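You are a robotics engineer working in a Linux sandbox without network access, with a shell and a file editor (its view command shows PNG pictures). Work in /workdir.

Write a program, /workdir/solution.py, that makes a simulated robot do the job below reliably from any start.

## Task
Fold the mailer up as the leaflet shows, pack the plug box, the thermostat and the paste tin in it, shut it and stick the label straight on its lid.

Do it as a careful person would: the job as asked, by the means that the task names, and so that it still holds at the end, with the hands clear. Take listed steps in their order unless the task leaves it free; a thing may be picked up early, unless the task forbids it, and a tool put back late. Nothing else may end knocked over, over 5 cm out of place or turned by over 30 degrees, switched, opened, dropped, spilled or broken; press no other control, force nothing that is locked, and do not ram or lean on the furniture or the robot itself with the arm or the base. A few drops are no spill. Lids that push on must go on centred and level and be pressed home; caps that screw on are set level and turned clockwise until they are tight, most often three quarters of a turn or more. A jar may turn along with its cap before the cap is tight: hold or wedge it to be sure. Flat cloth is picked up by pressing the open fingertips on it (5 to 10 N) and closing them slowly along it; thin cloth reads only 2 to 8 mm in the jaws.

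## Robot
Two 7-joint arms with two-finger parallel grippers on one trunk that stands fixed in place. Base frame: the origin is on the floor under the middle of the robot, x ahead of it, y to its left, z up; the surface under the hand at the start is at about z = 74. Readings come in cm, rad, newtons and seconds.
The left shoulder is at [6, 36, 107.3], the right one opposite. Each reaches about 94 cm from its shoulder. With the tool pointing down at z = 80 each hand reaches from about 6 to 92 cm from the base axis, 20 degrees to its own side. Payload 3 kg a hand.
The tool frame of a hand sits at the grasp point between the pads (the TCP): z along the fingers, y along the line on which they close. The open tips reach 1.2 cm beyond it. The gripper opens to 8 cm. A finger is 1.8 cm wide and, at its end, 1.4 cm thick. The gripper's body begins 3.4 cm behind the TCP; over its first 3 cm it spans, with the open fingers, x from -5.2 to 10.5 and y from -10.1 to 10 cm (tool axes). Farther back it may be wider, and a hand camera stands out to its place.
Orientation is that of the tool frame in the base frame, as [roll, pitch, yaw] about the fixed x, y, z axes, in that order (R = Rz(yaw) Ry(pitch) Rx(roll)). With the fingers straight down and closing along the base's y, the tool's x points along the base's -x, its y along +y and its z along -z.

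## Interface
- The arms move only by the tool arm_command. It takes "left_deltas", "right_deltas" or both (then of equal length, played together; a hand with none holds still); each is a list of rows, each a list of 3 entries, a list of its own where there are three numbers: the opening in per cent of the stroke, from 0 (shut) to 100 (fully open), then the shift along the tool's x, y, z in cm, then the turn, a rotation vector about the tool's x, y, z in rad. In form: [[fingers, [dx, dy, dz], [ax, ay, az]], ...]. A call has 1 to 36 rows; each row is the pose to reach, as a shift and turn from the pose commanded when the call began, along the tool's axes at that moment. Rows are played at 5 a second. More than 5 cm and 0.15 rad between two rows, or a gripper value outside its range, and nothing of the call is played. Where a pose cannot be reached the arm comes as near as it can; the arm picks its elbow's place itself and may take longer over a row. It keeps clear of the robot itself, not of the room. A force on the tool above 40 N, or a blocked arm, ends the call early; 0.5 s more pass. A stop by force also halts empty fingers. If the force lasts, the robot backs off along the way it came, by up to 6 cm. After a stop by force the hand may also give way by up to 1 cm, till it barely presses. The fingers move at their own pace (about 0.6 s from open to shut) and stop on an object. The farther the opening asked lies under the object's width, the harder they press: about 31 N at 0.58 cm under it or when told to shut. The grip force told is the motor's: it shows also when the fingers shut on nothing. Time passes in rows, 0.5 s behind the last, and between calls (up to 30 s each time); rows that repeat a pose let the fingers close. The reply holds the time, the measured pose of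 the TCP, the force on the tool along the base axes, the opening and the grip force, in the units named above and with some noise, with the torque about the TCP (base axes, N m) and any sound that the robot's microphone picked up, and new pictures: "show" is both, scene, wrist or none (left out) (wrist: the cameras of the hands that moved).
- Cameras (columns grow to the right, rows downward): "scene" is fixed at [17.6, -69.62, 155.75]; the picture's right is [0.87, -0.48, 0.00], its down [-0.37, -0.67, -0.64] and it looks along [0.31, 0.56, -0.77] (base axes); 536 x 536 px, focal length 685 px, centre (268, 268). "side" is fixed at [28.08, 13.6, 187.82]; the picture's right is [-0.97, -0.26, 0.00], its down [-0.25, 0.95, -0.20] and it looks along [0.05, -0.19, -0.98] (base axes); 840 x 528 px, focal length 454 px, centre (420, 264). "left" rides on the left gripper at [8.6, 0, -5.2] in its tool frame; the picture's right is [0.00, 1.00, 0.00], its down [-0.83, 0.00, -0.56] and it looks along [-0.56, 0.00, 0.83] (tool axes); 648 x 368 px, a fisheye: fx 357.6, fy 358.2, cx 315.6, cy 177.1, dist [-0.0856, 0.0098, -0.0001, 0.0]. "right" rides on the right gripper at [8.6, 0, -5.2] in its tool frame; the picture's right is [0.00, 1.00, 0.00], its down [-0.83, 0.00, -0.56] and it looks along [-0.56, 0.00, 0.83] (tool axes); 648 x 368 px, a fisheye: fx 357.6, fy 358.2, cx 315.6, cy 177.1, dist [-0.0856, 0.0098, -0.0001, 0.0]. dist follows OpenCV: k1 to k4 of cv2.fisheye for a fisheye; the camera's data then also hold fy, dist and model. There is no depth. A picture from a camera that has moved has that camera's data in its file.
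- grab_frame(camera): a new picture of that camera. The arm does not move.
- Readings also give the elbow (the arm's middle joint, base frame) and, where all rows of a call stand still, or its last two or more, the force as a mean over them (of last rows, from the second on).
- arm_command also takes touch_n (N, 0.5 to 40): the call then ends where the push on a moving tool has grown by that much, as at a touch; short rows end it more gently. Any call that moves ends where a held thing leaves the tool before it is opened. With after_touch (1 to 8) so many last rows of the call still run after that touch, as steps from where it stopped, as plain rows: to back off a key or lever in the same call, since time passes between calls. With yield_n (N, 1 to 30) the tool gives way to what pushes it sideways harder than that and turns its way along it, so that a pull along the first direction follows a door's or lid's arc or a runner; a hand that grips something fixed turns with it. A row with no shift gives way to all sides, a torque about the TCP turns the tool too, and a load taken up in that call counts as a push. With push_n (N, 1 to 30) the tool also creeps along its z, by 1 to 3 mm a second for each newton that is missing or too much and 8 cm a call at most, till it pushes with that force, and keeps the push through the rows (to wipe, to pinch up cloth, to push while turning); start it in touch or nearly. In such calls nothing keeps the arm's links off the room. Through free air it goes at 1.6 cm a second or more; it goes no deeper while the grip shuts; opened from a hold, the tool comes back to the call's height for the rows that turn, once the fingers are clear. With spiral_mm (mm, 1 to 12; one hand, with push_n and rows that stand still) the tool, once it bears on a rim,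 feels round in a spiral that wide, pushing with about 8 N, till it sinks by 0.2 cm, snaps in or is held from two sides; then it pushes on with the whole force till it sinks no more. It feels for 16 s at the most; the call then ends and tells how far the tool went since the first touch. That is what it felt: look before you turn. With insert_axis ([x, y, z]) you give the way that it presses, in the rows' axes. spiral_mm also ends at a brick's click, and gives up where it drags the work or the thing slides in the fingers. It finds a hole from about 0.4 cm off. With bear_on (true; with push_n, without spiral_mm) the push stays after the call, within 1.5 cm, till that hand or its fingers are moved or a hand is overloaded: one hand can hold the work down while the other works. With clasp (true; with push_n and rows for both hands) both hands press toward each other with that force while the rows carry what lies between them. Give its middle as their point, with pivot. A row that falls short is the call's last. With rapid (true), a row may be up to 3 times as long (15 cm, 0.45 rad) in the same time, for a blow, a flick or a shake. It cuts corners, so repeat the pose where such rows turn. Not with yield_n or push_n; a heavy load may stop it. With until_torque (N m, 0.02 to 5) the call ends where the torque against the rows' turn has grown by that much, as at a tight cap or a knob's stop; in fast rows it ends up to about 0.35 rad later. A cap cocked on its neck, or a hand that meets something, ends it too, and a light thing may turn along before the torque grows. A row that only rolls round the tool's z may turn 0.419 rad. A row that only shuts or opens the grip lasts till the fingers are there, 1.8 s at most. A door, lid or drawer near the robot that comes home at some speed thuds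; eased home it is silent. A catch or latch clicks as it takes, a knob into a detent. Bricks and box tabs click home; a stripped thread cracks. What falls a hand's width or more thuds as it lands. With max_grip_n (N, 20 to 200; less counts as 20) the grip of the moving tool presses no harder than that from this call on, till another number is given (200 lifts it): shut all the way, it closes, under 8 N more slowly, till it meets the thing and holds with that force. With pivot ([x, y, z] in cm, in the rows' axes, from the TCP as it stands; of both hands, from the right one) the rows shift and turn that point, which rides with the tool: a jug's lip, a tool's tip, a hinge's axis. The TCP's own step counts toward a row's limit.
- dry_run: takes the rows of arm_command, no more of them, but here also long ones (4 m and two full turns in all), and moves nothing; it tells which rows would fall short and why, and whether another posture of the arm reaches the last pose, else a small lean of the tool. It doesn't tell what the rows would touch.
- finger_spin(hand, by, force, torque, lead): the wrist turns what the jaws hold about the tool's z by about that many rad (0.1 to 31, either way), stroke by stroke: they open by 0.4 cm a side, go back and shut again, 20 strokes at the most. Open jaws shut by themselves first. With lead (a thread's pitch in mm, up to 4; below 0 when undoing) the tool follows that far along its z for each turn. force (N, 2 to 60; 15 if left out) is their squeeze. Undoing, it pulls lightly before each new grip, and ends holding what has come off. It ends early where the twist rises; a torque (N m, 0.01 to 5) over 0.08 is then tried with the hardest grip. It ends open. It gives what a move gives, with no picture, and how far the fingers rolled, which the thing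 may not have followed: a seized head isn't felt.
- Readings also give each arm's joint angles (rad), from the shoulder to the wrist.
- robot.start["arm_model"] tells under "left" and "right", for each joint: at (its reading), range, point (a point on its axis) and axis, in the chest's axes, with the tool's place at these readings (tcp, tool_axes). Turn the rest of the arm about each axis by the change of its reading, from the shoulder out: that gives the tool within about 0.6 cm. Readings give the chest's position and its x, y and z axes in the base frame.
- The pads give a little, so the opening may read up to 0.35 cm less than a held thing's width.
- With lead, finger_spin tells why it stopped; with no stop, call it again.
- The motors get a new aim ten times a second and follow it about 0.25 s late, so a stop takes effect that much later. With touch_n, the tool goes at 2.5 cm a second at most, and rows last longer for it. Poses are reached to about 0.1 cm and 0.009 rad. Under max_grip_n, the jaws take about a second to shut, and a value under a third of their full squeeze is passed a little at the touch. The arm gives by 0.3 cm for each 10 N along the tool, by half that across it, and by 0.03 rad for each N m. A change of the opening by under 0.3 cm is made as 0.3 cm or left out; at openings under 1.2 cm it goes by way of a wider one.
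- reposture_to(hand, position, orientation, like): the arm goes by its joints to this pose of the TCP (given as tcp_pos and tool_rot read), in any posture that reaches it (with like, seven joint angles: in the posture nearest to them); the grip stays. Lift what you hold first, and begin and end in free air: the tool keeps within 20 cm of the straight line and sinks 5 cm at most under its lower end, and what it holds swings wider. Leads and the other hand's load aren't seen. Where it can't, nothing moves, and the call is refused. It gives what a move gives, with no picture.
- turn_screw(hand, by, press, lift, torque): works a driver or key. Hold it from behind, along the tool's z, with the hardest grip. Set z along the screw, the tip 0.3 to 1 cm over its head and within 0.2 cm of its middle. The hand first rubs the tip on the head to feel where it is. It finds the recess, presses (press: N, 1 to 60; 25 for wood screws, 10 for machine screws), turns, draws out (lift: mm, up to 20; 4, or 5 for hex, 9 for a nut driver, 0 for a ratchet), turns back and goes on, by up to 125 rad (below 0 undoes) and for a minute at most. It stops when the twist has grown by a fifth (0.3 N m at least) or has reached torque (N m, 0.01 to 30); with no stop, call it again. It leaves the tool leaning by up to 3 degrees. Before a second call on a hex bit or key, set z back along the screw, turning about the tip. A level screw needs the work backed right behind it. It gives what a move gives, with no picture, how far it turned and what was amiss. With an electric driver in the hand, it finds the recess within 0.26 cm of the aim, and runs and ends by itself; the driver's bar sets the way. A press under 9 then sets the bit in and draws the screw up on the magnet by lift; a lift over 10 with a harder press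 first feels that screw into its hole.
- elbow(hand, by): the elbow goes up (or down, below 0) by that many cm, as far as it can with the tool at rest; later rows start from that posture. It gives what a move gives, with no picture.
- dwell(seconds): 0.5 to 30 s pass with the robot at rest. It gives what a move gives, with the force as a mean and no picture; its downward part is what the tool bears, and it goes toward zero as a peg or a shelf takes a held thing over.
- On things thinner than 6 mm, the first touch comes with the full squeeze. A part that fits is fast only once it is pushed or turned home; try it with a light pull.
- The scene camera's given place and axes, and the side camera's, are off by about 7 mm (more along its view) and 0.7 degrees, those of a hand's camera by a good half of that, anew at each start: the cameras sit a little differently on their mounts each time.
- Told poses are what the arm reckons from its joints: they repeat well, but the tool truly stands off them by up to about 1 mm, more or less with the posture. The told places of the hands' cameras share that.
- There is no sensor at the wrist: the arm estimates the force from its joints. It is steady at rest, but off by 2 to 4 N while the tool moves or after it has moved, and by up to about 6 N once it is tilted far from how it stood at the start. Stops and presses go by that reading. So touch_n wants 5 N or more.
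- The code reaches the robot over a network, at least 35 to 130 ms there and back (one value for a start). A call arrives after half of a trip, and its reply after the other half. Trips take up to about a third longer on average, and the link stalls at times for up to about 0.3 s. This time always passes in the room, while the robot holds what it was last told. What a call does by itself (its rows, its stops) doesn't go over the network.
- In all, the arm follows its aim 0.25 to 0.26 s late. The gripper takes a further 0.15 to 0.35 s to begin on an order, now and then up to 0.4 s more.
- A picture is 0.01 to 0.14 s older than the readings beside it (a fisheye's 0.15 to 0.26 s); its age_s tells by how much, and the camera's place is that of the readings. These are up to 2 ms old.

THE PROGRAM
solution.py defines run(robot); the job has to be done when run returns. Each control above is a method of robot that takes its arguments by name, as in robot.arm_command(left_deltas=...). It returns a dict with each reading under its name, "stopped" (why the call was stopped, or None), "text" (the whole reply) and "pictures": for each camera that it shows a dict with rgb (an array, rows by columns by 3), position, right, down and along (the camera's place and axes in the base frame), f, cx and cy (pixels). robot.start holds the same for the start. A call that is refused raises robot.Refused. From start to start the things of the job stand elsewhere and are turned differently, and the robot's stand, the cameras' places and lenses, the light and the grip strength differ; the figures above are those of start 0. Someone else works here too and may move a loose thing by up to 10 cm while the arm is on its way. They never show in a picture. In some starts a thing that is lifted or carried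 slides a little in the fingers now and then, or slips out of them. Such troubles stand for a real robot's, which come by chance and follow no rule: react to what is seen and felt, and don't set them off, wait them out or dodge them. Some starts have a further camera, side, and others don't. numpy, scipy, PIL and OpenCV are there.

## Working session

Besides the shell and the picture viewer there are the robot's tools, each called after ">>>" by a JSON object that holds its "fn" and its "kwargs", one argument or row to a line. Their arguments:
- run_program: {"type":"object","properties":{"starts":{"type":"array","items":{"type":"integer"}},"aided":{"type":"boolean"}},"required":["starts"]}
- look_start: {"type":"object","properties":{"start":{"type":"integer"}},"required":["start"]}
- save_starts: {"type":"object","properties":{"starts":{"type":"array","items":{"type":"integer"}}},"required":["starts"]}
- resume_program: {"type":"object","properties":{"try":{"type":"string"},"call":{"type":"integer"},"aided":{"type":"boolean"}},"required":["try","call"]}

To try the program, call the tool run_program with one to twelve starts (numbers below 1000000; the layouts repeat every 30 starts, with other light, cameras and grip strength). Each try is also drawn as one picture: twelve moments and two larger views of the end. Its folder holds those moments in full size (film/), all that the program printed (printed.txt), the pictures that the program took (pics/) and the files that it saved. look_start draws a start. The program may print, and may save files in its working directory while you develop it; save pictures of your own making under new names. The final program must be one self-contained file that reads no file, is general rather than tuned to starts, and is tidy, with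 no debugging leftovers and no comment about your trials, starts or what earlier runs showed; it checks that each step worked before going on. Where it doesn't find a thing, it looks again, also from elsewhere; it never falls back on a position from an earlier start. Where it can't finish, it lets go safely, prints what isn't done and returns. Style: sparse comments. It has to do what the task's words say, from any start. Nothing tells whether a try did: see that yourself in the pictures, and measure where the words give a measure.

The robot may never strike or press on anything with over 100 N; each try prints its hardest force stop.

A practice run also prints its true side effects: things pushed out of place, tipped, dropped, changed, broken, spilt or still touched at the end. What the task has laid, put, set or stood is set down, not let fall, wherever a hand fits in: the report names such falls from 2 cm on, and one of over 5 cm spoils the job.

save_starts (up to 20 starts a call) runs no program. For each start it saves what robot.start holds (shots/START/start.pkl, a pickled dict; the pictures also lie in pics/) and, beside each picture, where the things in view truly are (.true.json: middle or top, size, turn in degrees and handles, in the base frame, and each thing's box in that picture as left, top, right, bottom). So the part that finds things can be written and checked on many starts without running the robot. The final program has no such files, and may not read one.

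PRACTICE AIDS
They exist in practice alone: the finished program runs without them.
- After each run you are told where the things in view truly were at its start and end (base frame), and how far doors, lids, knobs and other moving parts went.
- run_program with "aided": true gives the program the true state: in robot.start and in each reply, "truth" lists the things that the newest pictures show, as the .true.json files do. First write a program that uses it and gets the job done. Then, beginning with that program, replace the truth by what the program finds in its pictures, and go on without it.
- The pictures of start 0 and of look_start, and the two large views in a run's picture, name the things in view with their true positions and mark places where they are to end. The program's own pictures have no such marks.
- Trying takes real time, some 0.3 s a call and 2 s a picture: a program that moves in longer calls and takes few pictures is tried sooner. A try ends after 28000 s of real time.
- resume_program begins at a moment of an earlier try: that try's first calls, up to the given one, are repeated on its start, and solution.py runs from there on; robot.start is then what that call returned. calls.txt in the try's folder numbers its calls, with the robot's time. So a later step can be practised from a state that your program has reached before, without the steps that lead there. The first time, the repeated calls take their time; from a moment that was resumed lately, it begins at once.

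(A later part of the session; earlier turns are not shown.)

>>> {"fn": "run_program", "kwargs": {
  "starts": [74,75,76,77,78,79,80,81,82,83,85,86],
  "aided": true
}}

```text
start 74: the program ran to its end; ended at 1299 s after 718 calls; force stops 0; side effects: none; picture: runs/122_start74/film.png
truly, at the start (base frame, cm): mailer middle [51.5, 17.2, 74.1], turned -80.0 degrees; plug box middle [44.7, 52.4, 74.9], turned -94.0 degrees; mailer inside top [51.9, 17.3, 74.3], turned -80.0 degrees; thermostat middle [54.1, 49.8, 76.2], turned 6.0 degrees; paste tin middle [66.9, 38.1, 75.2], turned 41.0 degrees; label middle [47.5, -24.0, 81.5], turned -126.0 degrees; mailer left inner wall middle [48.2, 36.6, 74.1], turned to 0.0 degrees (shut 90.0, open 0.0); mailer left wall top middle [48.8, 33.2, 74.1], turned to 0.0 degrees (shut 90.0, open 0.0); mailer right inner wall middle [54.7, -2.2, 74.1], turned to 0.0 degrees (shut 90.0, open 0.0); mailer right wall top middle [54.2, 1.2, 74.1], turned to 0.0 degrees (shut 90.0, open 0.0); mailer right front ear middle [44.3, 4.1, 74.1], turned to -0.0 degrees (shut 90.0, open 0.0); mailer right outer wall middle [53.6, 4.8, 74.1], turned to 0.0 degrees (shut 90.0, open 0.0); mailer left outer wall middle [49.4, 29.6, 74.1], turned to 0.0 degrees (shut 90.0, open 0.0); mailer left back ear middle [58.7, 30.3, 74.1], turned to 0.0 degrees (shut 90.0, open 0.0); mailer left front ear middle [40.4, 27.2, 74.1], turned to -0.0 degrees (shut 90.0, open 0.0); mailer right back ear middle [62.6, 7.2, 74.1], turned to 0.0 degrees (shut 90.0, open 0.0)
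truly, at the end (base frame, cm): label middle [51.3, 19.6, 80.6], turned -89.0 degrees; mailer left wall top middle [50.7, 30.6, 80.7], turned to 89.9 degrees (shut 90.0, open 0.0); mailer left lid wing middle [50.8, 29.8, 78.0], turned to 89.1 degrees (shut 90.0, open 0.0); mailer left outer wall middle [50.6, 31.0, 77.4], turned to 89.6 degrees (shut 90.0, open 0.0); mailer left inner wall middle [50.7, 30.2, 77.5], turned to 89.5 degrees (shut 90.0, open 0.0); label feeder middle [49.6, -25.5, 77.7], turned -126.0 degrees; mailer lid middle [50.9, 21.6, 80.4], turned to 91.5 degrees (shut 90.0, open 0.0); mailer front wall middle [44.7, 21.5, 77.4], turned to 89.6 degrees (shut 90.0, open 0.0); mailer tuck flap middle [45.0, 21.5, 77.3], turned to 88.1 degrees (shut 90.0, open 0.0); mailer back wall middle [57.0, 21.7, 77.4], turned to 90.6 degrees (shut 90.0, open 0.0); mailer right wall top middle [51.1, 12.6, 80.6], turned to 90.7 degrees (shut 90.0, open 0.0); mailer right lid wing middle [51.1, 13.4, 78.0], turned to 89.1 degrees (shut 90.0, open 0.0); mailer right inner wall middle [51.0, 13.0, 77.4], turned to 88.7 degrees (shut 90.0, open 0.0); mailer right outer wall middle [51.1, 12.3, 77.4], turned to 89.6 degrees (shut 90.0, open 0.0)
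truly, parts that move: mailer left inner wall turns from 90 (shut) to 0 (open) degrees: 0 at the start, 0 to 108 on the way, 89.5 at the end; mailer left wall top turns from 90 (shut) to 0 (open) degrees: 0 at the start, 0 to 98 on the way, 89.9 at the end; mailer right inner wall turns from 90 (shut) to 0 (open) degrees: 0 at the start, 0 to 104.3 on the way, 88.7 at the end; mailer right wall top turns from 90 (shut) to 0 (open) degrees: 0 at the start, 0 to 98 on the way, 90.7 at the end; mailer right front ear turns from 90 (shut) to 0 (open) degrees: -0 at the start, -1.8 to 143.1 on the way, 89.5 at the end; mailer right outer wall turns from 90 (shut) to 0 (open) degrees: 0 at the start, 0 to 90.4 on the way, 89.6 at the end; mailer left outer wall turns from 90 (shut) to 0 (open) degrees: 0 at the start, 0 to 90.4 on the way, 89.6 at the end; mailer left back ear turns from 90 (shut) to 0 (open) degrees: 0 at the start, 0 to 138.6 on the way, 89.6 at the end

start 75: the program ran to its end; ended at 1290 s after 732 calls; force stops 1, the hardest at 40 N; side effects: none; picture: runs/122_start75/film.png
truly, at the start (base frame, cm): mailer middle [54.0, -5.3, 74.1], turned -83.0 degrees; plug box middle [47.8, 32.7, 74.9], turned -22.0 degrees; mailer inside top [54.4, -5.3, 74.3], turned -83.0 degrees; thermostat middle [82.0, 23.6, 76.2], turned 160.0 degrees; paste tin middle [58.5, 25.8, 75.2], turned 167.0 degrees; label middle [64.7, -35.7, 81.5], turned -121.0 degrees; mailer left inner wall middle [51.6, 14.3, 74.1], turned to 0.0 degrees (shut 90.0, open 0.0); mailer left wall top middle [52.1, 10.8, 74.1], turned to 0.0 degrees (shut 90.0, open 0.0); mailer right outer wall middle [55.5, -17.8, 74.1], turned to 0.0 degrees (shut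 90.0, open 0.0); mailer right wall top middle [56.0, -21.4, 74.1], turned to 0.0 degrees (shut 90.0, open 0.0); mailer right front ear middle [46.2, -18.1, 74.1], turned to -0.0 degrees (shut 90.0, open 0.0); mailer right inner wall middle [56.4, -24.9, 74.1], turned to 0.0 degrees (shut 90.0, open 0.0); mailer left outer wall middle [52.5, 7.2, 74.1], turned to 0.0 degrees (shut 90.0, open 0.0); mailer right back ear middle [64.6, -15.9, 74.1], turned to 0.0 degrees (shut 90.0, open 0.0); mailer left back ear middle [61.8, 7.5, 74.1], turned to 0.0 degrees (shut 90.0, open 0.0); mailer left front ear middle [43.4, 5.2, 74.1], turned to -0.0 degrees (shut 90.0, open 0.0)
truly, at the end (base frame, cm): label middle [50.7, 4.5, 80.6], turned -89.0 degrees; mailer left wall top middle [50.7, 15.5, 80.7], turned to 88.8 degrees (shut 90.0, open 0.0); label feeder middle [66.9, -37.0, 77.7], turned -121.0 degrees; mailer left outer wall middle [50.7, 15.8, 77.4], turned to 89.6 degrees (shut 90.0, open 0.0); mailer left lid wing middle [50.8, 14.7, 78.0], turned to 89.1 degrees (shut 90.0, open 0.0); mailer left inner wall middle [50.7, 15.1, 77.5], turned to 90.6 degrees (shut 90.0, open 0.0)
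truly, parts that move: mailer left inner wall turns from 90 (shut) to 0 (open) degrees: 0 at the start, 0 to 110.9 on the way, 90.6 at the end; mailer left wall top turns from 90 (shut) to 0 (open) degrees: 0 at the start, -0.1 to 97.9 on the way, 88.8 at the end; mailer right outer wall turns from 90 (shut) to 0 (open) degrees: 0 at the start, 0 to 90.4 on the way, 89.6 at the end; mailer right wall top turns from 90 (shut) to 0 (open) degrees: 0 at the start, 0 to 96.8 on the way, 90.4 at the end; mailer right front ear turns from 90 (shut) to 0 (open) degrees: -0 at the start, -4.1 to 141.6 on the way, 89.5 at the end; mailer right inner wall turns from 90 (shut) to 0 (open) degrees: 0 at the start, 0 to 110.2 on the way, 89 at the end; mailer left outer wall turns from 90 (shut) to 0 (open) degrees: 0 at the start, 0 to 90.4 on the way, 89.6 at the end; mailer right back ear turns from 90 (shut) to 0 (open) degrees: 0 at the start, 0 to 138.8 on the way, 89.5 at the end

start 76: the program ran to its end; ended at 1285 s after 707 calls; force stops 1, the hardest at 40 N; side effects: none; picture: runs/122_start76/film.png
truly, at the start (base frame, cm): mailer middle [51.2, 4.1, 74.1], turned -101.0 degrees; plug box middle [51.7, 35.8, 74.9], turned 155.0 degrees; mailer inside top [51.6, 4.1, 74.3], turned -101.0 degrees; thermostat middle [74.6, 27.9, 76.2], turned 159.0 degrees; paste tin middle [50.9, 51.5, 75.2], turned 101.0 degrees; label middle [66.2, -21.6, 81.5], turned -102.0 degrees; mailer left inner wall middle [54.9, 23.5, 74.1], turned to 0.0 degrees (shut 90.0, open 0.0); mailer left wall top middle [54.3, 20.0, 74.1], turned to 0.0 degrees (shut 90.0, open 0.0); mailer back wall middle [60.4, 2.3, 74.1], turned to -0.0 degrees (shut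 90.0, open 0.0); mailer lid middle [69.5, 0.6, 74.1], turned to -0.0 degrees (shut 90.0, open 0.0); mailer right back ear middle [58.0, -9.2, 74.1], turned to 0.0 degrees (shut 90.0, open 0.0); mailer right lid wing middle [67.5, -9.9, 74.1], turned to 0.0 degrees (shut 90.0, open 0.0); mailer left outer wall middle [53.6, 16.5, 74.1], turned to 0.0 degrees (shut 90.0, open 0.0); mailer left front ear middle [44.3, 17.4, 74.1], turned to -0.0 degrees (shut 90.0, open 0.0); label feeder middle [68.8, -22.2, 77.7], turned -102.0 degrees; mailer right outer wall middle [48.8, -8.2, 74.1], turned to 0.0 degrees (shut 90.0, open 0.0)
truly, at the end (base frame, cm): label middle [52.8, 13.3, 80.6], turned -92.0 degrees; mailer left wall top middle [52.7, 24.3, 80.6], turned to 91.0 degrees (shut 90.0, open 0.0); mailer left outer wall middle [52.7, 24.6, 77.4], turned to 89.6 degrees (shut 90.0, open 0.0); mailer left lid wing middle [52.8, 23.5, 78.0], turned to 89.1 degrees (shut 90.0, open 0.0); mailer left inner wall middle [52.7, 23.9, 77.4], turned to 88.4 degrees (shut 90.0, open 0.0); mailer lid middle [52.5, 15.2, 80.4], turned to 91.5 degrees (shut 90.0, open 0.0); mailer front wall middle [46.2, 15.5, 77.4], turned to 89.5 degrees (shut 90.0, open 0.0); mailer tuck flap middle [46.5, 15.5, 77.3], turned to 88.1 degrees (shut 90.0, open 0.0); mailer back wall middle [58.5, 15.0, 77.4], turned to 90.4 degrees (shut 90.0, open 0.0)
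truly, parts that move: mailer left inner wall turns from 90 (shut) to 0 (open) degrees: 0 at the start, 0 to 101.2 on the way, 88.4 at the end; mailer left wall top turns from 90 (shut) to 0 (open) degrees: 0 at the start, 0 to 98 on the way, 91 at the end; mailer back wall turns from 90 (shut) to 0 (open) degrees: -0 at the start, -0 to 91.2 on the way, 90.4 at the end; mailer lid turns from 90 (shut) to 0 (open) degrees: -0 at the start, -29.5 to 91.5 on the way, 91.5 at the end; mailer right back ear turns from 90 (shut) to 0 (open) degrees: 0 at the start, 0 to 139.2 on the way, 89.5 at the end; mailer right lid wing turns from 90 (shut) to 0 (open) degrees: 0 at the start, 0 to 147.8 on the way, 89.1 at the end; mailer left outer wall turns from 90 (shut) to 0 (open) degrees: 0 at the start, 0 to 90.4 on the way, 89.6 at the end; mailer left front ear turns from 90 (shut) to 0 (open) degrees: -0 at the start, -1.7 to 144 on the way, 89.5 at the end

start 77: the program ran to its end; ended at 1345 s after 751 calls; force stops 0; side effects: none; picture: runs/122_start77/film.png
truly, at the start (base frame, cm): mailer middle [65.0, 17.1, 74.1], turned 114.0 degrees; plug box middle [40.6, 37.4, 74.9], turned 97.0 degrees; mailer inside top [64.6, 16.9, 74.3], turned 114.0 degrees; thermostat middle [53.7, 47.5, 76.2], turned -62.0 degrees; paste tin middle [72.4, 50.7, 75.2], turned 118.0 degrees; label middle [53.8, -18.9, 81.5], turned -99.0 degrees; label feeder middle [56.4, -19.3, 77.7], turned -99.0 degrees; mailer left lid wing middle [52.3, -0.3, 74.1], turned to 0.0 degrees (shut 90.0, open 0.0); mailer left back ear middle [61.4, 2.6, 74.1], turned to 0.0 degrees (shut 90.0, open 0.0); mailer right inner wall middle [56.9, 35.0, 74.1], turned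 to 0.0 degrees (shut 90.0, open 0.0); mailer lid middle [48.0, 9.4, 74.1], turned to -0.0 degrees (shut 90.0, open 0.0); mailer tuck flap middle [39.9, 5.7, 74.1], turned to -0.0 degrees (shut 90.0, open 0.0); mailer right wall top middle [58.3, 31.8, 74.1], turned to 0.0 degrees (shut 90.0, open 0.0); mailer back wall middle [56.4, 13.2, 74.1], turned to -0.0 degrees (shut 90.0, open 0.0); mailer left wall top middle [71.7, 2.3, 74.1], turned to 0.0 degrees (shut 90.0, open 0.0); mailer left outer wall middle [70.2, 5.6, 74.1], turned to 0.0 degrees (shut 90.0, open 0.0)
truly, at the end (base frame, cm): label middle [51.3, 27.0, 80.7], turned -92.0 degrees; mailer right wall top middle [50.3, 19.8, 80.6], turned to 93.0 degrees (shut 90.0, open 0.0); mailer left wall top middle [50.8, 37.9, 80.6], turned to 91.6 degrees (shut 90.0, open 0.0); mailer right lid wing middle [50.4, 20.6, 78.0], turned to 89.1 degrees (shut 90.0, open 0.0); mailer right outer wall middle [50.3, 19.5, 77.4], turned to 89.6 degrees (shut 90.0, open 0.0); mailer right inner wall middle [50.3, 20.2, 77.4], turned to 86.3 degrees (shut 90.0, open 0.0); mailer lid middle [50.6, 28.9, 80.5], turned to 91.2 degrees (shut 90.0, open 0.0); mailer left lid wing middle [50.8, 37.1, 78.0], turned to 89.1 degrees (shut 90.0, open 0.0); mailer left outer wall middle [50.8, 38.2, 77.4], turned to 89.6 degrees (shut 90.0, open 0.0); mailer left inner wall middle [50.8, 37.5, 77.4], turned to 87.8 degrees (shut 90.0, open 0.0); mailer front wall middle [44.4, 29.0, 77.4], turned to 89.5 degrees (shut 90.0, open 0.0); mailer back wall middle [56.6, 28.7, 77.4], turned to 90.7 degrees (shut 90.0, open 0.0); mailer tuck flap middle [44.7, 29.0, 77.4], turned to 88.4 degrees (shut 90.0, open 0.0); label feeder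 middle [56.3, -19.3, 77.7], turned -99.0 degrees
truly, parts that move: mailer left lid wing turns from 90 (shut) to 0 (open) degrees: 0 at the start, 0 to 144 on the way, 89.1 at the end; mailer left back ear turns from 90 (shut) to 0 (open) degrees: 0 at the start, 0 to 138.4 on the way, 89.9 at the end; mailer right inner wall turns from 90 (shut) to 0 (open) degrees: 0 at the start, 0 to 103.3 on the way, 86.3 at the end; mailer lid turns from 90 (shut) to 0 (open) degrees: -0 at the start, -34 to 91.5 on the way, 91.2 at the end; mailer tuck flap turns from 90 (shut) to 0 (open) degrees: -0 at the start, -0.8 to 120.2 on the way, 88.4 at the end; mailer right wall top turns from 90 (shut) to 0 (open) degrees: 0 at the start, 0 to 96.7 on the way, 93 at the end; mailer back wall turns from 90 (shut) to 0 (open) degrees: -0 at the start, -0.2 to 91.7 on the way, 90.7 at the end; mailer left wall top turns from 90 (shut) to 0 (open) degrees: 0 at the start, 0 to 98 on the way, 91.6 at the end
FAILED the right arm cannot reach there ['stick', 'press_label', 'travel']

start 78: the program ran to its end; ended at 1406 s after 790 calls; force stops 2, the hardest at 40 N; side effects: none; picture: runs/122_start78/film.png
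truly, at the start (base frame, cm): mailer middle [56.1, 9.5, 74.1], turned 133.0 degrees; plug box middle [45.2, 37.1, 74.9], turned -75.0 degrees; mailer inside top [55.8, 9.2, 74.3], turned 133.0 degrees; thermostat middle [71.9, 34.0, 76.2], turned 100.0 degrees; paste tin middle [53.9, 32.9, 75.2], turned -116.0 degrees; label middle [69.3, -35.1, 81.5], turned -52.0 degrees; mailer right front ear middle [54.8, 24.4, 74.1], turned to -0.0 degrees (shut 90.0, open 0.0); mailer lid middle [42.4, -3.2, 74.1], turned to -0.0 degrees (shut 90.0, open 0.0); mailer right inner wall middle [42.6, 23.9, 74.1], turned to 0.0 degrees (shut 90.0, open 0.0); mailer tuck flap middle [35.9, -9.3, 74.1], turned to -0.0 degrees (shut 90.0, open 0.0); mailer right wall top middle [45.0, 21.3, 74.1], turned to 0.0 degrees (shut 90.0, open 0.0); mailer right outer wall middle [47.5, 18.7, 74.1], turned to 0.0 degrees (shut 90.0, open 0.0); mailer left lid wing middle [49.6, -11.1, 74.1], turned to 0.0 degrees (shut 90.0, open 0.0); mailer right lid wing middle [35.1, 4.5, 74.1], turned to 0.0 degrees (shut 90.0, open 0.0); mailer back wall middle [49.2, 3.0, 74.1], turned to -0.0 degrees (shut 90.0, open 0.0); mailer front wall middle [62.9, 15.8, 74.1], turned to 0.0 degrees (shut 90.0, open 0.0)
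truly, at the end (base frame, cm): label middle [51.3, 4.3, 80.6], turned -92.0 degrees; mailer left wall top middle [51.3, 15.0, 80.7], turned to 88.3 degrees (shut 90.0, open 0.0); mailer left outer wall middle [51.3, 15.4, 77.4], turned to 89.6 degrees (shut 90.0, open 0.0); mailer left lid wing middle [51.3, 14.3, 78.0], turned to 89.2 degrees (shut 90.0, open 0.0); mailer left inner wall middle [51.2, 14.7, 77.5], turned to 91.1 degrees (shut 90.0, open 0.0); label feeder middle [71.4, -33.5, 77.7], turned -52.0 degrees
truly, parts that move: mailer right front ear turns from 90 (shut) to 0 (open) degrees: -0 at the start, -4.3 to 143.9 on the way, 89.5 at the end; mailer lid turns from 90 (shut) to 0 (open) degrees: -0 at the start, -26.7 to 91.5 on the way, 91.5 at the end; mailer right inner wall turns from 90 (shut) to 0 (open) degrees: 0 at the start, 0 to 94.4 on the way, 88.2 at the end; mailer tuck flap turns from 90 (shut) to 0 (open) degrees: -0 at the start, -0 to 120.6 on the way, 88.1 at the end; mailer right wall top turns from 90 (shut) to 0 (open) degrees: 0 at the start, 0 to 98 on the way, 91.2 at the end; mailer right outer wall turns from 90 (shut) to 0 (open) degrees: 0 at the start, -0.1 to 90.4 on the way, 89.6 at the end; mailer left lid wing turns from 90 (shut) to 0 (open) degrees: 0 at the start, 0 to 150.6 on the way, 89.2 at the end; mailer right lid wing turns from 90 (shut) to 0 (open) degrees: 0 at the start, 0 to 149.8 on the way, 89.1 at the end

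start 79: the program ran to its end; ended at 1293 s after 702 calls; force stops 2, the hardest at 40 N; side effects: none; picture: runs/122_start79/film.png
truly, at the start (base frame, cm): mailer middle [44.8, 2.9, 74.1], turned -119.0 degrees; plug box middle [48.0, 37.7, 74.9], turned -90.0 degrees; mailer inside top [45.2, 2.7, 74.3], turned -119.0 degrees; thermostat middle [44.2, 25.7, 76.2], turned 87.0 degrees; paste tin middle [57.0, 41.9, 75.2], turned -62.0 degrees; label middle [54.5, -37.6, 81.5], turned -71.0 degrees; mailer right back ear middle [47.2, -11.9, 74.1], turned to 0.0 degrees (shut 90.0, open 0.0); mailer back wall middle [53.1, -1.7, 74.1], turned to -0.0 degrees (shut 90.0, open 0.0); mailer right outer wall middle [38.7, -8.1, 74.1], turned to 0.0 degrees (shut 90.0, open 0.0); mailer right lid wing middle [56.0, -15.5, 74.1], turned to 0.0 degrees (shut 90.0, open 0.0); mailer right wall top middle [36.9, -11.2, 74.1], turned to 0.0 degrees (shut 90.0, open 0.0); mailer lid middle [61.1, -6.2, 74.1], turned to -0.0 degrees (shut 90.0, open 0.0); mailer right inner wall middle [35.2, -14.3, 74.1], turned to 0.0 degrees (shut 90.0, open 0.0); mailer right front ear middle [31.0, -2.8, 74.1], turned to -0.0 degrees (shut 90.0, open 0.0); mailer front wall middle [36.7, 7.5, 74.1], turned to 0.0 degrees (shut 90.0, open 0.0); mailer left back ear middle [58.7, 8.6, 74.1], turned to 0.0 degrees (shut 90.0, open 0.0)
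truly, at the end (base frame, cm): label middle [45.1, 5.1, 80.6], turned -90.0 degrees; label feeder middle [57.0, -36.7, 77.7], turned -71.0 degrees; mailer left wall top middle [45.5, 15.9, 80.7], turned to 90.4 degrees (shut 90.0, open 0.0); mailer left outer wall middle [45.5, 16.3, 77.4], turned to 89.6 degrees (shut 90.0, open 0.0); mailer left lid wing middle [45.6, 15.1, 78.0], turned to 89.1 degrees (shut 90.0, open 0.0); mailer left inner wall middle [45.5, 15.5, 77.4], turned to 89.0 degrees (shut 90.0, open 0.0)
truly, parts that move: mailer right back ear turns from 90 (shut) to 0 (open) degrees: 0 at the start, -0.1 to 139.6 on the way, 89.6 at the end; mailer back wall turns from 90 (shut) to 0 (open) degrees: -0 at the start, -0 to 91.2 on the way, 90.7 at the end; mailer right outer wall turns from 90 (shut) to 0 (open) degrees: 0 at the start, -0.1 to 90.4 on the way, 89.6 at the end; mailer right lid wing turns from 90 (shut) to 0 (open) degrees: 0 at the start, 0 to 147.7 on the way, 89.1 at the end; mailer right wall top turns from 90 (shut) to 0 (open) degrees: 0 at the start, 0 to 97.4 on the way, 90 at the end; mailer lid turns from 90 (shut) to 0 (open) degrees: -0 at the start, -30.5 to 91.5 on the way, 91.5 at the end; mailer right inner wall turns from 90 (shut) to 0 (open) degrees: 0 at the start, 0 to 110 on the way, 89.4 at the end; mailer right front ear turns from 90 (shut) to 0 (open) degrees: -0 at the start, -8.7 to 143.3 on the way, 89.5 at the end

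start 80: the program ran to its end; ended at 75 s after 39 calls; force stops 0; side effects: none; picture: runs/122_start80/film.png
truly, at the start (base frame, cm): mailer middle [53.3, -0.4, 74.1], turned -65.0 degrees; plug box middle [56.5, 40.7, 74.9], turned -70.0 degrees; mailer inside top [53.7, -0.2, 74.3], turned -65.0 degrees; thermostat middle [38.4, 20.6, 76.2], turned -67.0 degrees; paste tin middle [59.1, 29.5, 75.2], turned 144.0 degrees; label middle [51.2, -37.4, 81.5], turned -73.0 degrees; mailer right inner wall middle [61.5, -18.3, 74.1], turned to 0.0 degrees (shut 90.0, open 0.0); mailer right wall top middle [60.1, -15.1, 74.1], turned to 0.0 degrees (shut 90.0, open 0.0); mailer right outer wall middle [58.6, -11.9, 74.1], turned to 0.0 degrees (shut 90.0, open 0.0); mailer left inner wall middle [45.1, 17.5, 74.1], turned to 0.0 degrees (shut 90.0, open 0.0); mailer right front ear middle [49.8, -15.0, 74.1], turned to -0.0 degrees (shut 90.0, open 0.0); label feeder middle [53.6, -36.7, 77.7], turned -73.0 degrees; mailer left wall top middle [46.6, 14.3, 74.1], turned to 0.0 degrees (shut 90.0, open 0.0); mailer right back ear middle [66.6, -7.2, 74.1], turned to 0.0 degrees (shut 90.0, open 0.0); mailer left outer wall middle [48.1, 11.0, 74.1], turned to 0.0 degrees (shut 90.0, open 0.0); mailer left back ear middle [56.8, 14.1, 74.1], turned to 0.0 degrees (shut 90.0, open 0.0)
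truly, at the end (base frame, cm): mailer middle [53.3, -0.4, 74.1], turned -65.0 degrees; plug box middle [56.5, 40.7, 74.9], turned -70.0 degrees; mailer inside top [53.7, -0.2, 74.3], turned -65.0 degrees; thermostat middle [38.4, 20.6, 76.2], turned -67.0 degrees; paste tin middle [59.1, 29.5, 75.2], turned 144.0 degrees; label middle [51.2, -37.4, 81.5], turned -73.0 degrees; label feeder middle [53.6, -36.7, 77.7], turned -73.0 degrees; mailer left outer wall middle [48.1, 11.0, 74.1], turned to 0.0 degrees (shut 90.0, open 0.0); mailer left front ear middle [40.0, 6.4, 74.1], turned to -0.0 degrees (shut 90.0, open 0.0); mailer left wall top middle [46.6, 14.3, 74.1], turned to 0.0 degrees (shut 90.0, open 0.0); mailer front wall middle [44.8, -4.3, 74.1], turned to 0.0 degrees (shut 90.0, open 0.0); mailer left inner wall middle [45.1, 17.5, 74.1], turned to 0.0 degrees (shut 90.0, open 0.0); mailer left back ear middle [56.8, 14.1, 74.1], turned to 0.0 degrees (shut 90.0, open 0.0); mailer back wall middle [61.9, 3.5, 74.1], turned to -0.0 degrees (shut 90.0, open 0.0); mailer right front ear middle [49.8, -15.0, 74.1], turned to -0.0 degrees (shut 90.0, open 0.0); mailer right outer wall middle [58.6, -11.9, 74.1], turned to 0.0 degrees (shut 90.0, open 0.0)
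truly, parts that move: mailer right inner wall turns from 90 (shut) to 0 (open) degrees: 0 at the start, 0 to 0 on the way, 0 at the end; mailer right wall top turns from 90 (shut) to 0 (open) degrees: 0 at the start, 0 to 0 on the way, 0 at the end; mailer right outer wall turns from 90 (shut) to 0 (open) degrees: 0 at the start, 0 to 0 on the way, 0 at the end; mailer left inner wall turns from 90 (shut) to 0 (open) degrees: 0 at the start, 0 to 0 on the way, 0 at the end; mailer right front ear turns from 90 (shut) to 0 (open) degrees: -0 at the start, -0 to -0 on the way, -0 at the end; mailer left wall top turns from 90 (shut) to 0 (open) degrees: 0 at the start, 0 to 0 on the way, 0 at the end; mailer right back ear turns from 90 (shut) to 0 (open) degrees: 0 at the start, 0 to 0 on the way, 0 at the end; mailer left outer wall turns from 90 (shut) to 0 (open) degrees: 0 at the start, 0 to 0 on the way, 0 at the end
FAILED the thermostat was not found ['survey', 'search']

start 81: the program ran to its end; ended at 1327 s after 737 calls; force stops 7, the hardest at 40 N; side effects: none; picture: runs/122_start81/film.png
truly, at the start (base frame, cm): mailer middle [42.2, -8.9, 74.1], turned -74.0 degrees; plug box middle [39.6, 30.6, 74.9], turned 45.0 degrees; mailer inside top [42.6, -8.8, 74.3], turned -74.0 degrees; thermostat middle [68.6, 15.9, 76.2], turned -149.0 degrees; paste tin middle [55.8, 20.4, 75.2], turned -75.0 degrees; label middle [62.8, -27.5, 81.5], turned -120.0 degrees; label feeder middle [65.1, -28.8, 77.7], turned -120.0 degrees; mailer right lid wing middle [63.1, -13.8, 74.1], turned to 0.0 degrees (shut 90.0, open 0.0); mailer right back ear middle [54.4, -17.6, 74.1], turned to 0.0 degrees (shut 90.0, open 0.0); mailer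 right inner wall middle [47.7, -27.8, 74.1], turned to 0.0 degrees (shut 90.0, open 0.0); mailer right wall top middle [46.7, -24.4, 74.1], turned to 0.0 degrees (shut 90.0, open 0.0); mailer right outer wall middle [45.7, -21.0, 74.1], turned to 0.0 degrees (shut 90.0, open 0.0); mailer lid middle [60.1, -3.6, 74.1], turned to -0.0 degrees (shut 90.0, open 0.0); mailer back wall middle [51.2, -6.2, 74.1], turned to -0.0 degrees (shut 90.0, open 0.0); mailer tuck flap middle [68.6, -1.2, 74.1], turned to -0.0 degrees (shut 90.0, open 0.0); leaflet middle [94.0, -15.3, 87.3], turned -91.0 degrees
truly, at the end (base frame, cm): label middle [45.9, 6.2, 80.6], turned -92.0 degrees; mailer left wall top middle [45.9, 17.0, 80.7], turned to 90.2 degrees (shut 90.0, open 0.0); mailer left outer wall middle [45.9, 17.3, 77.4], turned to 89.6 degrees (shut 90.0, open 0.0); mailer left lid wing middle [46.0, 16.2, 78.0], turned to 89.1 degrees (shut 90.0, open 0.0); mailer left inner wall middle [45.9, 16.6, 77.4], turned to 89.1 degrees (shut 90.0, open 0.0); label feeder middle [64.9, -28.8, 77.7], turned -119.0 degrees; mailer lid middle [45.7, 7.9, 80.4], turned to 91.5 degrees (shut 90.0, open 0.0)
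truly, parts that move: mailer right lid wing turns from 90 (shut) to 0 (open) degrees: 0 at the start, 0 to 147.6 on the way, 89.1 at the end; mailer right back ear turns from 90 (shut) to 0 (open) degrees: 0 at the start, 0 to 139 on the way, 89.5 at the end; mailer right inner wall turns from 90 (shut) to 0 (open) degrees: 0 at the start, 0 to 100.1 on the way, 88.2 at the end; mailer right wall top turns from 90 (shut) to 0 (open) degrees: 0 at the start, 0 to 97.8 on the way, 91.2 at the end; mailer right outer wall turns from 90 (shut) to 0 (open) degrees: 0 at the start, 0 to 90.4 on the way, 89.6 at the end; mailer lid turns from 90 (shut) to 0 (open) degrees: -0 at the start, -30.5 to 91.5 on the way, 91.5 at the end; mailer back wall turns from 90 (shut) to 0 (open) degrees: -0 at the start, -0 to 91.2 on the way, 90.5 at the end; mailer tuck flap turns from 90 (shut) to 0 (open) degrees: -0 at the start, -0.2 to 124.3 on the way, 88.1 at the end

start 82: the program ran to its end; ended at 1239 s after 669 calls; force stops 1, the hardest at 40 N; side effects: none; picture: runs/122_start82/film.png
truly, at the start (base frame, cm): mailer middle [50.7, 1.9, 74.1], turned -104.0 degrees; plug box middle [46.5, 24.5, 74.9], turned 80.0 degrees; mailer inside top [51.1, 1.9, 74.3], turned -104.0 degrees; thermostat middle [47.8, 39.3, 76.2], turned -35.0 degrees; paste tin middle [70.0, 21.4, 75.2], turned -38.0 degrees; label middle [74.0, -23.6, 81.5], turned -106.0 degrees; mailer right lid wing middle [66.3, -12.9, 74.1], turned to 0.0 degrees (shut 90.0, open 0.0); label feeder middle [76.5, -24.3, 77.7], turned -106.0 degrees; mailer lid middle [68.8, -2.5, 74.1], turned to -0.0 degrees (shut 90.0, open 0.0); mailer right back ear middle [56.8, -11.7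, 74.1], turned to 0.0 degrees (shut 90.0, open 0.0); mailer left inner wall middle [55.4, 21.1, 74.1], turned to 0.0 degrees (shut 90.0, open 0.0); mailer tuck flap middle [77.4, -4.7, 74.1], turned to -0.0 degrees (shut 90.0, open 0.0); mailer back wall middle [59.8, -0.3, 74.1], turned to -0.0 degrees (shut 90.0, open 0.0); mailer left wall top middle [54.6, 17.7, 74.1], turned to 0.0 degrees (shut 90.0, open 0.0); mailer right outer wall middle [47.6, -10.3, 74.1], turned to 0.0 degrees (shut 90.0, open 0.0); mailer left outer wall middle [53.7, 14.2, 74.1], turned to 0.0 degrees (shut 90.0, open 0.0)
truly, at the end (base frame, cm): label middle [53.1, 3.3, 80.7], turned -96.0 degrees; mailer left wall top middle [53.8, 14.3, 80.7], turned to 90.3 degrees (shut 90.0, open 0.0); mailer left outer wall middle [53.8, 14.6, 77.4], turned to 89.6 degrees (shut 90.0, open 0.0); mailer left lid wing middle [53.8, 13.5, 78.0], turned to 89.1 degrees (shut 90.0, open 0.0); mailer left inner wall middle [53.8, 13.9, 77.4], turned to 89.1 degrees (shut 90.0, open 0.0)
truly, parts that move: mailer right lid wing turns from 90 (shut) to 0 (open) degrees: 0 at the start, 0 to 149.9 on the way, 89.1 at the end; mailer lid turns from 90 (shut) to 0 (open) degrees: -0 at the start, -29.1 to 91.5 on the way, 91.5 at the end; mailer right back ear turns from 90 (shut) to 0 (open) degrees: 0 at the start, -0.1 to 139.8 on the way, 89.5 at the end; mailer left inner wall turns from 90 (shut) to 0 (open) degrees: 0 at the start, 0 to 100 on the way, 89.1 at the end; mailer tuck flap turns from 90 (shut) to 0 (open) degrees: -0 at the start, -0 to 120 on the way, 88.1 at the end; mailer back wall turns from 90 (shut) to 0 (open) degrees: -0 at the start, -0 to 91.2 on the way, 90.6 at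 the end; mailer left wall top turns from 90 (shut) to 0 (open) degrees: 0 at the start, 0 to 98.1 on the way, 90.3 at the end; mailer right outer wall turns from 90 (shut) to 0 (open) degrees: 0 at the start, -0.3 to 90.4 on the way, 89.6 at the end

start 83: the program ran to its end; ended at 1334 s after 731 calls; force stops 3, the hardest at 42 N; side effects: none; picture: runs/122_start83/film.png
truly, at the start (base frame, cm): mailer middle [63.0, 7.5, 74.1], turned -148.0 degrees; plug box middle [46.6, 30.0, 74.9], turned 103.0 degrees; mailer inside top [63.2, 7.1, 74.3], turned -148.0 degrees; thermostat middle [56.5, 30.1, 76.2], turned 76.0 degrees; paste tin middle [53.8, 41.2, 75.2], turned 137.0 degrees; label middle [63.2, -25.2, 81.5], turned -115.0 degrees; mailer right back ear middle [58.0, -6.6, 74.1], turned to 0.0 degrees (shut 90.0, open 0.0); mailer right outer wall middle [52.3, 0.8, 74.1], turned to 0.0 degrees (shut 90.0, open 0.0); mailer right wall top middle [49.3, -1.1, 74.1], turned to 0.0 degrees (shut 90.0, open 0.0); mailer back wall middle [68.0, -0.5, 74.1], turned to -0.0 degrees (shut 90.0, open 0.0); mailer right inner wall middle [46.3, -2.9, 74.1], turned to 0.0 degrees (shut 90.0, open 0.0); mailer right lid wing middle [63.9, -14.0, 74.1], turned to 0.0 degrees (shut 90.0, open 0.0); mailer right front ear middle [48.2, 9.1, 74.1], turned to -0.0 degrees (shut 90.0, open 0.0); mailer lid middle [72.9, -8.4, 74.1], turned to -0.0 degrees (shut 90.0, open 0.0); mailer front wall middle [58.1, 15.4, 74.1], turned to 0.0 degrees (shut 90.0, open 0.0); label feeder middle [65.5, -26.3, 77.7], turned -115.0 degrees
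truly, at the end (base frame, cm): label middle [53.3, 10.0, 80.6], turned -91.0 degrees; mailer left wall top middle [53.2, 20.9, 80.7], turned to 89.6 degrees (shut 90.0, open 0.0); mailer left outer wall middle [53.2, 21.3, 77.4], turned to 89.6 degrees (shut 90.0, open 0.0); mailer left lid wing middle [53.3, 20.1, 78.0], turned to 89.1 degrees (shut 90.0, open 0.0); mailer left inner wall middle [53.2, 20.5, 77.5], turned to 89.8 degrees (shut 90.0, open 0.0); label feeder middle [65.4, -26.3, 77.7], turned -115.0 degrees; mailer lid middle [53.2, 11.9, 80.4], turned to 91.5 degrees (shut 90.0, open 0.0); mailer front wall middle [46.9, 12.0, 77.4], turned to 89.5 degrees (shut 90.0, open 0.0); mailer tuck flap middle [47.2, 12.0, 77.3], turned to 88.1 degrees (shut 90.0, open 0.0)
truly, parts that move: mailer right back ear turns from 90 (shut) to 0 (open) degrees: 0 at the start, 0 to 138.9 on the way, 89.5 at the end; mailer right outer wall turns from 90 (shut) to 0 (open) degrees: 0 at the start, 0 to 90.4 on the way, 89.6 at the end; mailer right wall top turns from 90 (shut) to 0 (open) degrees: 0 at the start, 0 to 97.8 on the way, 90.9 at the end; mailer back wall turns from 90 (shut) to 0 (open) degrees: -0 at the start, -0 to 91.2 on the way, 90.5 at the end; mailer right inner wall turns from 90 (shut) to 0 (open) degrees: 0 at the start, 0 to 103.3 on the way, 88.5 at the end; mailer right lid wing turns from 90 (shut) to 0 (open) degrees: 0 at the start, 0 to 149.3 on the way, 89.1 at the end; mailer right front ear turns from 90 (shut) to 0 (open) degrees: -0 at the start, -0 to 143.7 on the way, 89.5 at the end; mailer lid turns from 90 (shut) to 0 (open) degrees: -0 at the start, -29 to 91.5 on the way, 91.5 at the end

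start 85: the program ran to its end; ended at 1399 s after 765 calls; force stops 0; side effects: none; picture: runs/122_start85/film.png
truly, at the start (base frame, cm): mailer middle [70.6, 10.5, 74.1], turned 109.0 degrees; plug box middle [51.5, 38.9, 74.9], turned 150.0 degrees; mailer inside top [70.2, 10.3, 74.3], turned 109.0 degrees; thermostat middle [47.9, 26.4, 76.2], turned -43.0 degrees; paste tin middle [55.9, 26.8, 75.2], turned -96.0 degrees; label middle [62.0, -34.9, 81.5], turned -110.0 degrees; mailer tuck flap middle [44.6, 1.5, 74.1], turned to -0.0 degrees (shut 90.0, open 0.0); mailer left lid wing middle [56.3, -5.7, 74.1], turned to 0.0 degrees (shut 90.0, open 0.0); mailer lid middle [52.9, 4.4, 74.1], turned to -0.0 degrees (shut 90.0, open 0.0); mailer right inner wall middle [64.1, 29.1, 74.1], turned to 0.0 degrees (shut 90.0, open 0.0); mailer right wall top middle [65.3, 25.8, 74.1], turned to 0.0 degrees (shut 90.0, open 0.0); mailer right back ear middle [58.0, 18.6, 74.1], turned to 0.0 degrees (shut 90.0, open 0.0); mailer left back ear middle [65.6, -3.7, 74.1], turned to 0.0 degrees (shut 90.0, open 0.0); mailer back wall middle [61.7, 7.4, 74.1], turned to -0.0 degrees (shut 90.0, open 0.0); mailer right outer wall middle [66.5, 22.4, 74.1], turned to 0.0 degrees (shut 90.0, open 0.0); mailer right lid wing middle [49.4, 14.4, 74.1], turned to 0.0 degrees (shut 90.0, open 0.0)
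truly, at the end (base frame, cm): label middle [53.2, 4.5, 80.6], turned -89.0 degrees; label feeder middle [64.4, -35.8, 77.7], turned -110.0 degrees; mailer left wall top middle [53.0, 15.3, 80.7], turned to 89.9 degrees (shut 90.0, open 0.0); mailer left outer wall middle [52.9, 15.7, 77.4], turned to 89.6 degrees (shut 90.0, open 0.0); mailer left lid wing middle [53.1, 14.6, 78.0], turned to 89.1 degrees (shut 90.0, open 0.0); mailer left inner wall middle [53.0, 15.0, 77.5], turned to 89.4 degrees (shut 90.0, open 0.0)
truly, parts that move: mailer tuck flap turns from 90 (shut) to 0 (open) degrees: -0 at the start, -0 to 119.1 on the way, 88.1 at the end; mailer left lid wing turns from 90 (shut) to 0 (open) degrees: 0 at the start, 0 to 150.6 on the way, 89.1 at the end; mailer lid turns from 90 (shut) to 0 (open) degrees: -0 at the start, -25 to 91.5 on the way, 91.5 at the end; mailer right inner wall turns from 90 (shut) to 0 (open) degrees: 0 at the start, 0 to 103.2 on the way, 88.6 at the end; mailer right wall top turns from 90 (shut) to 0 (open) degrees: 0 at the start, 0 to 97.2 on the way, 90.8 at the end; mailer right back ear turns from 90 (shut) to 0 (open) degrees: 0 at the start, 0 to 140.2 on the way, 89.5 at the end; mailer left back ear turns from 90 (shut) to 0 (open) degrees: 0 at the start, 0 to 138.7 on the way, 90 at the end; mailer back wall turns from 90 (shut) to 0 (open) degrees: -0 at the start, -0 to 91.7 on the way, 90.5 at the end

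start 86: the program ran to its end; ended at 1329 s after 719 calls; force stops 2, the hardest at 40 N; side effects: none; picture: runs/122_start86/film.png
truly, at the start (base frame, cm): mailer middle [59.3, 0.8, 74.1], turned -4.0 degrees; plug box middle [50.1, 34.9, 74.9], turned 55.0 degrees; mailer inside top [59.3, 1.2, 74.3], turned -4.0 degrees; thermostat middle [47.4, 51.0, 76.2], turned -13.0 degrees; paste tin middle [76.1, 40.9, 75.2], turned -151.0 degrees; label middle [58.2, -24.4, 81.5], turned -91.0 degrees; mailer front wall middle [58.7, -8.6, 74.1], turned to 0.0 degrees (shut 90.0, open 0.0); label feeder middle [60.8, -24.5, 77.7], turned -91.0 degrees; mailer right front ear middle [70.4, -9.3, 74.1], turned to -0.0 degrees (shut 90.0, open 0.0); mailer left front ear middle [47.0, -7.7, 74.1], turned to -0.0 degrees (shut 90.0, open 0.0); mailer right outer wall middle [71.9, -0.1, 74.1], turned to 0.0 degrees (shut 90.0, open 0.0); mailer left outer wall middle [46.7, 1.6, 74.1], turned to 0.0 degrees (shut 90.0, open 0.0); mailer right wall top middle [75.5, -0.3, 74.1], turned to 0.0 degrees (shut 90.0, open 0.0); mailer back wall middle [59.9, 10.2, 74.1], turned to -0.0 degrees (shut 90.0, open 0.0); mailer left wall top middle [43.2, 1.8, 74.1], turned to 0.0 degrees (shut 90.0, open 0.0); mailer right inner wall middle [79.0, -0.5, 74.1], turned to 0.0 degrees (shut 90.0, open 0.0)
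truly, at the end (base frame, cm): label middle [50.7, 17.7, 80.6], turned -90.0 degrees; mailer left wall top middle [50.4, 28.7, 80.6], turned to 90.9 degrees (shut 90.0, open 0.0); mailer left lid wing middle [50.5, 27.9, 78.0], turned to 89.1 degrees (shut 90.0, open 0.0); mailer left outer wall middle [50.3, 29.0, 77.4], turned to 89.6 degrees (shut 90.0, open 0.0); mailer left inner wall middle [50.4, 28.3, 77.4], turned to 88.5 degrees (shut 90.0, open 0.0); mailer lid middle [50.5, 19.6, 80.4], turned to 91.5 degrees (shut 90.0, open 0.0); mailer front wall middle [44.2, 19.6, 77.4], turned to 89.5 degrees (shut 90.0, open 0.0); mailer tuck flap middle [44.5, 19.6, 77.3], turned to 88.1 degrees (shut 90.0, open 0.0); label feeder middle [60.8, -24.5, 77.7], turned -91.0 degrees; mailer back wall middle [56.5, 19.7, 77.4], turned to 90.7 degrees (shut 90.0, open 0.0); mailer right wall top middle [50.5, 10.6, 80.6], turned to 91.0 degrees (shut 90.0, open 0.0); mailer right lid wing middle [50.6, 11.4, 78.0], turned to 89.1 degrees (shut 90.0, open 0.0)
truly, parts that move: mailer front wall turns from 90 (shut) to 0 (open) degrees: 0 at the start, 0 to 138.4 on the way, 89.5 at the end; mailer right front ear turns from 90 (shut) to 0 (open) degrees: -0 at the start, -7.4 to 142.8 on the way, 89.5 at the end; mailer left front ear turns from 90 (shut) to 0 (open) degrees: -0 at the start, -7.4 to 141.4 on the way, 89.5 at the end; mailer right outer wall turns from 90 (shut) to 0 (open) degrees: 0 at the start, -0.1 to 90.4 on the way, 89.6 at the end; mailer left outer wall turns from 90 (shut) to 0 (open) degrees: 0 at the start, 0 to 90.4 on the way, 89.6 at the end; mailer right wall top turns from 90 (shut) to 0 (open) degrees: 0 at the start, 0 to 98 on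 the way, 91 at the end; mailer back wall turns from 90 (shut) to 0 (open) degrees: -0 at the start, -0 to 91.1 on the way, 90.7 at the end; mailer left wall top turns from 90 (shut) to 0 (open) degrees: 0 at the start, 0 to 98.1 on the way, 90.9 at the end
```

```bash
cd /workdir; ls runs/122_start80/pics runs/122_start80; grep -h -E "stuck|^pressed \[|lid seen" runs/122*/trace.txt | cut -c1-70 | tr '\n' ';'; echo; grep -H -E "^high|pinned.*back" runs/122*/trace.txt | cut -c6-130; grep -H -E "JOLT.*limit|STOP|>> (miss|item|pinch|block|blank)" runs/122*/trace.txt | sed -E 's/\(the readings.*now the[a-z ]* //' | cut -c15-170
```

```text
runs/122_start80:
calls.txt
film
film.png
pics
printed.txt
resume.pkl
solution.py
trace.txt

runs/122_start80/pics:
000_left.json
000_left.png
000_right.json
000_right.png
000_scene.json
000_scene.png
000_side.json
000_side.png
003_left.json
003_left.png
007_right.json
007_right.png
013_left.json
013_left.png
017_left.json
017_left.png
021_left.json
021_left.png
028_right.json
028_right.png
032_right.json
032_right.png
036_right.json
036_right.png
042_left.json
042_left.png
046_left.json
046_left.png
050_left.json
050_left.png
051_side.json
051_side.png
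>> lid seen 90;>> lid seen 90;>> stuck 0.73 [2.08 0.19] 0.5;pressed [ 0.08  0.24 -0.2 ] yaw -0.5 tilt 2 [-0.4  0.1] 0.0 0.0;>> lid seen 90;>> lid seen 90;>> lid seen 90;>> stuck 0.76 [ 2.11 -0.17] 2.4;pressed [-0.06 -0.42 -0.2 ] yaw -0.6 tilt 2 [-0.5  0. ] 0.0 0.0;>> lid seen 90;>> lid seen 90;>> lid seen 90;>> stuck 0.84 [1.99 0.32] 1.4;pressed [-0.08  0.38 -0.2 ] yaw -0.1 tilt 2 [-0.4  0.1] 0.0 0.0;>> lid seen 90;>> lid seen 90;>> lid seen 90;>> stuck 0.78 [1.99 0.54] 0.6;>> lid seen 90;>> lid seen 90;>> stuck 0.80 [1.74 0.24] -0.0;pressed [-0.12  0.15 -0.2 ] yaw -0.0 tilt 2 [-0.4  0.1] 0.0 0.0;>> lid seen 90;>> lid seen 90;>> lid seen 90;>> stuck 0.79 [ 2.07 -0.24] 2.2;pressed [-0.16 -0.41 -0.2 ] yaw 0.2 tilt 2 [-0.5  0. ] 0.0 0.0;>> lid seen 90;>> lid seen 90;>> lid seen 90;>> stuck 0.76 [1.89 0.17] -0.1;pressed [-0.15  0.16 -0.2 ] yaw -0.1 tilt 2 [-0.4  0. ] 0.0 0.0;>> lid seen 90;>> lid seen 90;>> lid seen 90;>> stuck 0.81 [1.98 0.26] -0.4;pressed [ 0.16  0.11 -0.1 ] yaw -0.4 tilt 2 [-0.3  0.1] 0.0 0.0;>> lid seen 90;>> lid seen 90;>> lid seen 90;>> stuck 0.82 [2.   0.21] 1.4;pressed [-0.15  0.04 -0.2 ] yaw -0.1 tilt 2 [-0.4  0. ] 0.0 0.0;>> lid seen 90;>> lid seen 90;>> lid seen 90;>> stuck 0.78 [1.93 0.16] 1.3;pressed [-0.07 -0.02 -0.2 ] yaw 0.3 tilt 2 [-0.4  0. ] 0.0 0.0;>> lid seen 90;>> lid seen 90;>> lid seen 90;>> stuck 0.76 [1.93 0.08] 1.1;pressed [ 0.11  0.14 -0.2 ] yaw -0.9 tilt 2 [-0.4  0. ] 0.0 0.0;>> lid seen 90;
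122_start74/trace.txt:pinned: box [50.4 21.4] -90.0 z-0.05 t0 |front=90 back=90 LO=17 RBE=92 RO=19 | l [-7.53 -5.2   3.14] F[
122_start75/trace.txt:high: box [49.9  6.2] -90.0 z0.05 t0 |back=85 RBE=92 RO=19 | l [-7.2  -6.13  6.05] F[-1 -2  0] w0.27 | 
122_start75/trace.txt:pinned: box [50.3  6.4] -91.7 z-0.05 t0 |front=85 back=91 LO=11 | l [-7.08 -5.56  3.15] F[-4 -7 23] w2.
122_start76/trace.txt:pinned: box [52.4 15.1] -92.3 z-0.05 t0 |front=87 back=90 LO=18 RBE=90 RO=19 | l [-7.2  -5.53  3.16] F[
122_start77/trace.txt:high: box [49.1 27.1] -90.6 z0.05 t0 |back=90 LO=17 RBE=94 RO=16 | l [-7.01 -6.12  6.02] F[-11  -8   1]
122_start77/trace.txt:pinned: box [49.4 28.2] -96.3 z-0.05 t0 |front=91 back=92 LO=4 RBE=86 RW=-4 | l [-6.07 -5.33  3.17] F[ 
122_start78/trace.txt:high: box [50.1  5.6] -91.1 z0.05 t0 |back=82 RBE=93 RO=19 | l [-7.58 -6.04  6.12] F[-6 -5  1] w0.27 | 
122_start78/trace.txt:pinned: box [50.4  5.7] -92.3 z-0.05 t0 |front=91 back=90 LO=12 | l [-7.51 -5.3   3.13] F[-5 -5 25] w2.
122_start79/trace.txt:high: box [44.5  6.4] -90.6 z-0.05 t0 |back=85 LO=19 RBE=92 RO=19 | l [-7.49 -6.17  6.06] F[-5 -6  3] w
122_start79/trace.txt:pinned: box [44.8  6.6] -91.7 z-0.05 t0 |front=88 back=91 LO=13 | l [-7.23 -5.42  3.13] F[-3 -8 24] w2.
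122_start81/trace.txt:pinned: box [45.5  7.9] -91.7 z-0.05 t0 |front=87 back=91 LO=13 RBE=92 RO=19 | l [-7.5  -5.43  3.19] F[
122_start82/trace.txt:high: box [51.8  5.6] -91.1 z0.05 t0 |back=80 LFE=88 RBE=93 | l [-7.6  -5.9   6.08] F[-4 -4  0] w0.28 |
122_start82/trace.txt:pinned: box [52.4  6. ] -92.9 z-0.05 t0 |front=88 back=91 LFE=82 LO=12 | l [-7.25 -5.47  3.15] F[-4 -9 
122_start83/trace.txt:high: box [51.8 11.9] -91.7 z0.05 t0 |back=82 LO=19 RBE=92 RO=18 | l [-7.34 -6.01  6.07] F[-4 -3 -1] w0
122_start83/trace.txt:pinned: box [52.2 12. ] -92.3 z-0.05 t0 |front=91 back=91 LO=11 | l [-7.44 -5.24  3.17] F[-5 -5 28] w2.
122_start85/trace.txt:high: box [52.1  6.1] -91.1 z0.05 t0 |back=82 LO=18 RBE=92 RO=17 | l [-7.52 -6.14  6.05] F[-3 -3 -2] w0
122_start85/trace.txt:high: box [52.2  6.1] -90.6 z0.05 t0 |back=89 | l [-7.56 -6.14  6.05] F[-2 -2 -1] w0.30 | r [8.78 2.27 
122_start85/trace.txt:pinned: box [52.5  6.4] -92.3 z-0.05 t0 |front=90 back=92 LO=4 | l [-7.31 -5.39  3.15] F[-4 -5 24] w2.4
122_start86/trace.txt:pinned: box [50.  19.1] -91.1 z-0.05 t0 |front=87 back=90 LO=12 RBE=91 RO=19 | l [-7.41 -5.61  3.11] F[
74/trace.txt:STOP stopped in row 5 (left hand): the held thing left the tool; the commanded pose is now the measured o make_room/park/carry
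74/trace.txt:>> missed plug box upright True
74/trace.txt:>> item plug box moved [-1.86 -4.89] score 0.74
75/trace.txt:STOP stopped in row 6 (left hand): the held thing left the tool; the commanded pose is now the measured o fill/pack/carry
76/trace.txt:STOP stopped in row 7 (left hand): the held thing left the tool; the commanded pose is now the measured o make_room/park/carry
76/trace.txt:STOP stopped in row 6 (left hand): the held thing left the tool; the commanded pose is now the measured o fill/pack/carry
76/trace.txt:>> item thermostat moved [ 0.11 -1.79] score 0.50
77/trace.txt:>> missed thermostat upright True
77/trace.txt:>> item thermostat moved [-0.61  9.07] score 0.91
78/trace.txt:STOP stopped in row 5 (left hand): the held thing left the tool; the commanded pose is now the measured o make_room/park/carry
78/trace.txt:STOP stopped in row 6 (left hand): the held thing left the tool; the commanded pose is now the measured o make_room/park/carry
78/trace.txt:>> missed thermostat upright True
78/trace.txt:>> item thermostat moved [ 6.93 -0.14] score 0.97
79/trace.txt:JOLT stopped in row 6 (right hand): the force on the tool passed its limit at 40 N fold_up/take_up/slide
81/trace.txt:JOLT stopped in row 25 (right hand): the force on the tool passed its limit at 40 N take_up/lay_out/drag
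81/trace.txt:JOLT stopped in row 5 (right hand): the force on the tool passed its limit at 40 N take_up/lay_out/drag
81/trace.txt:JOLT stopped in row 8 (right hand): the force on the tool passed its limit at 40 N take_up/lay_out/drag
81/trace.txt:JOLT stopped in row 5 (right hand): the force on the tool passed its limit at 40 N take_up/lay_out/drag
81/trace.txt:JOLT stopped in row 4 (right hand): the force on the tool passed its limit at 40 N take_up/lay_out/drag
81/trace.txt:JOLT stopped in row 2 (left hand): the force on the tool passed its limit at 40 N take_front/unhand/relax
82/trace.txt:STOP stopped in row 5 (left hand): the held thing left the tool; the commanded pose is now the measured o make_room/park/carry
83/trace.txt:STOP stopped in row 4 (left hand): the held thing left the tool; the commanded pose is now the measured o run/fill/pack
86/trace.txt:JOLT stopped in row 2 (left hand): the force on the tool passed its limit at 40 N take_front/unhand/relax
```

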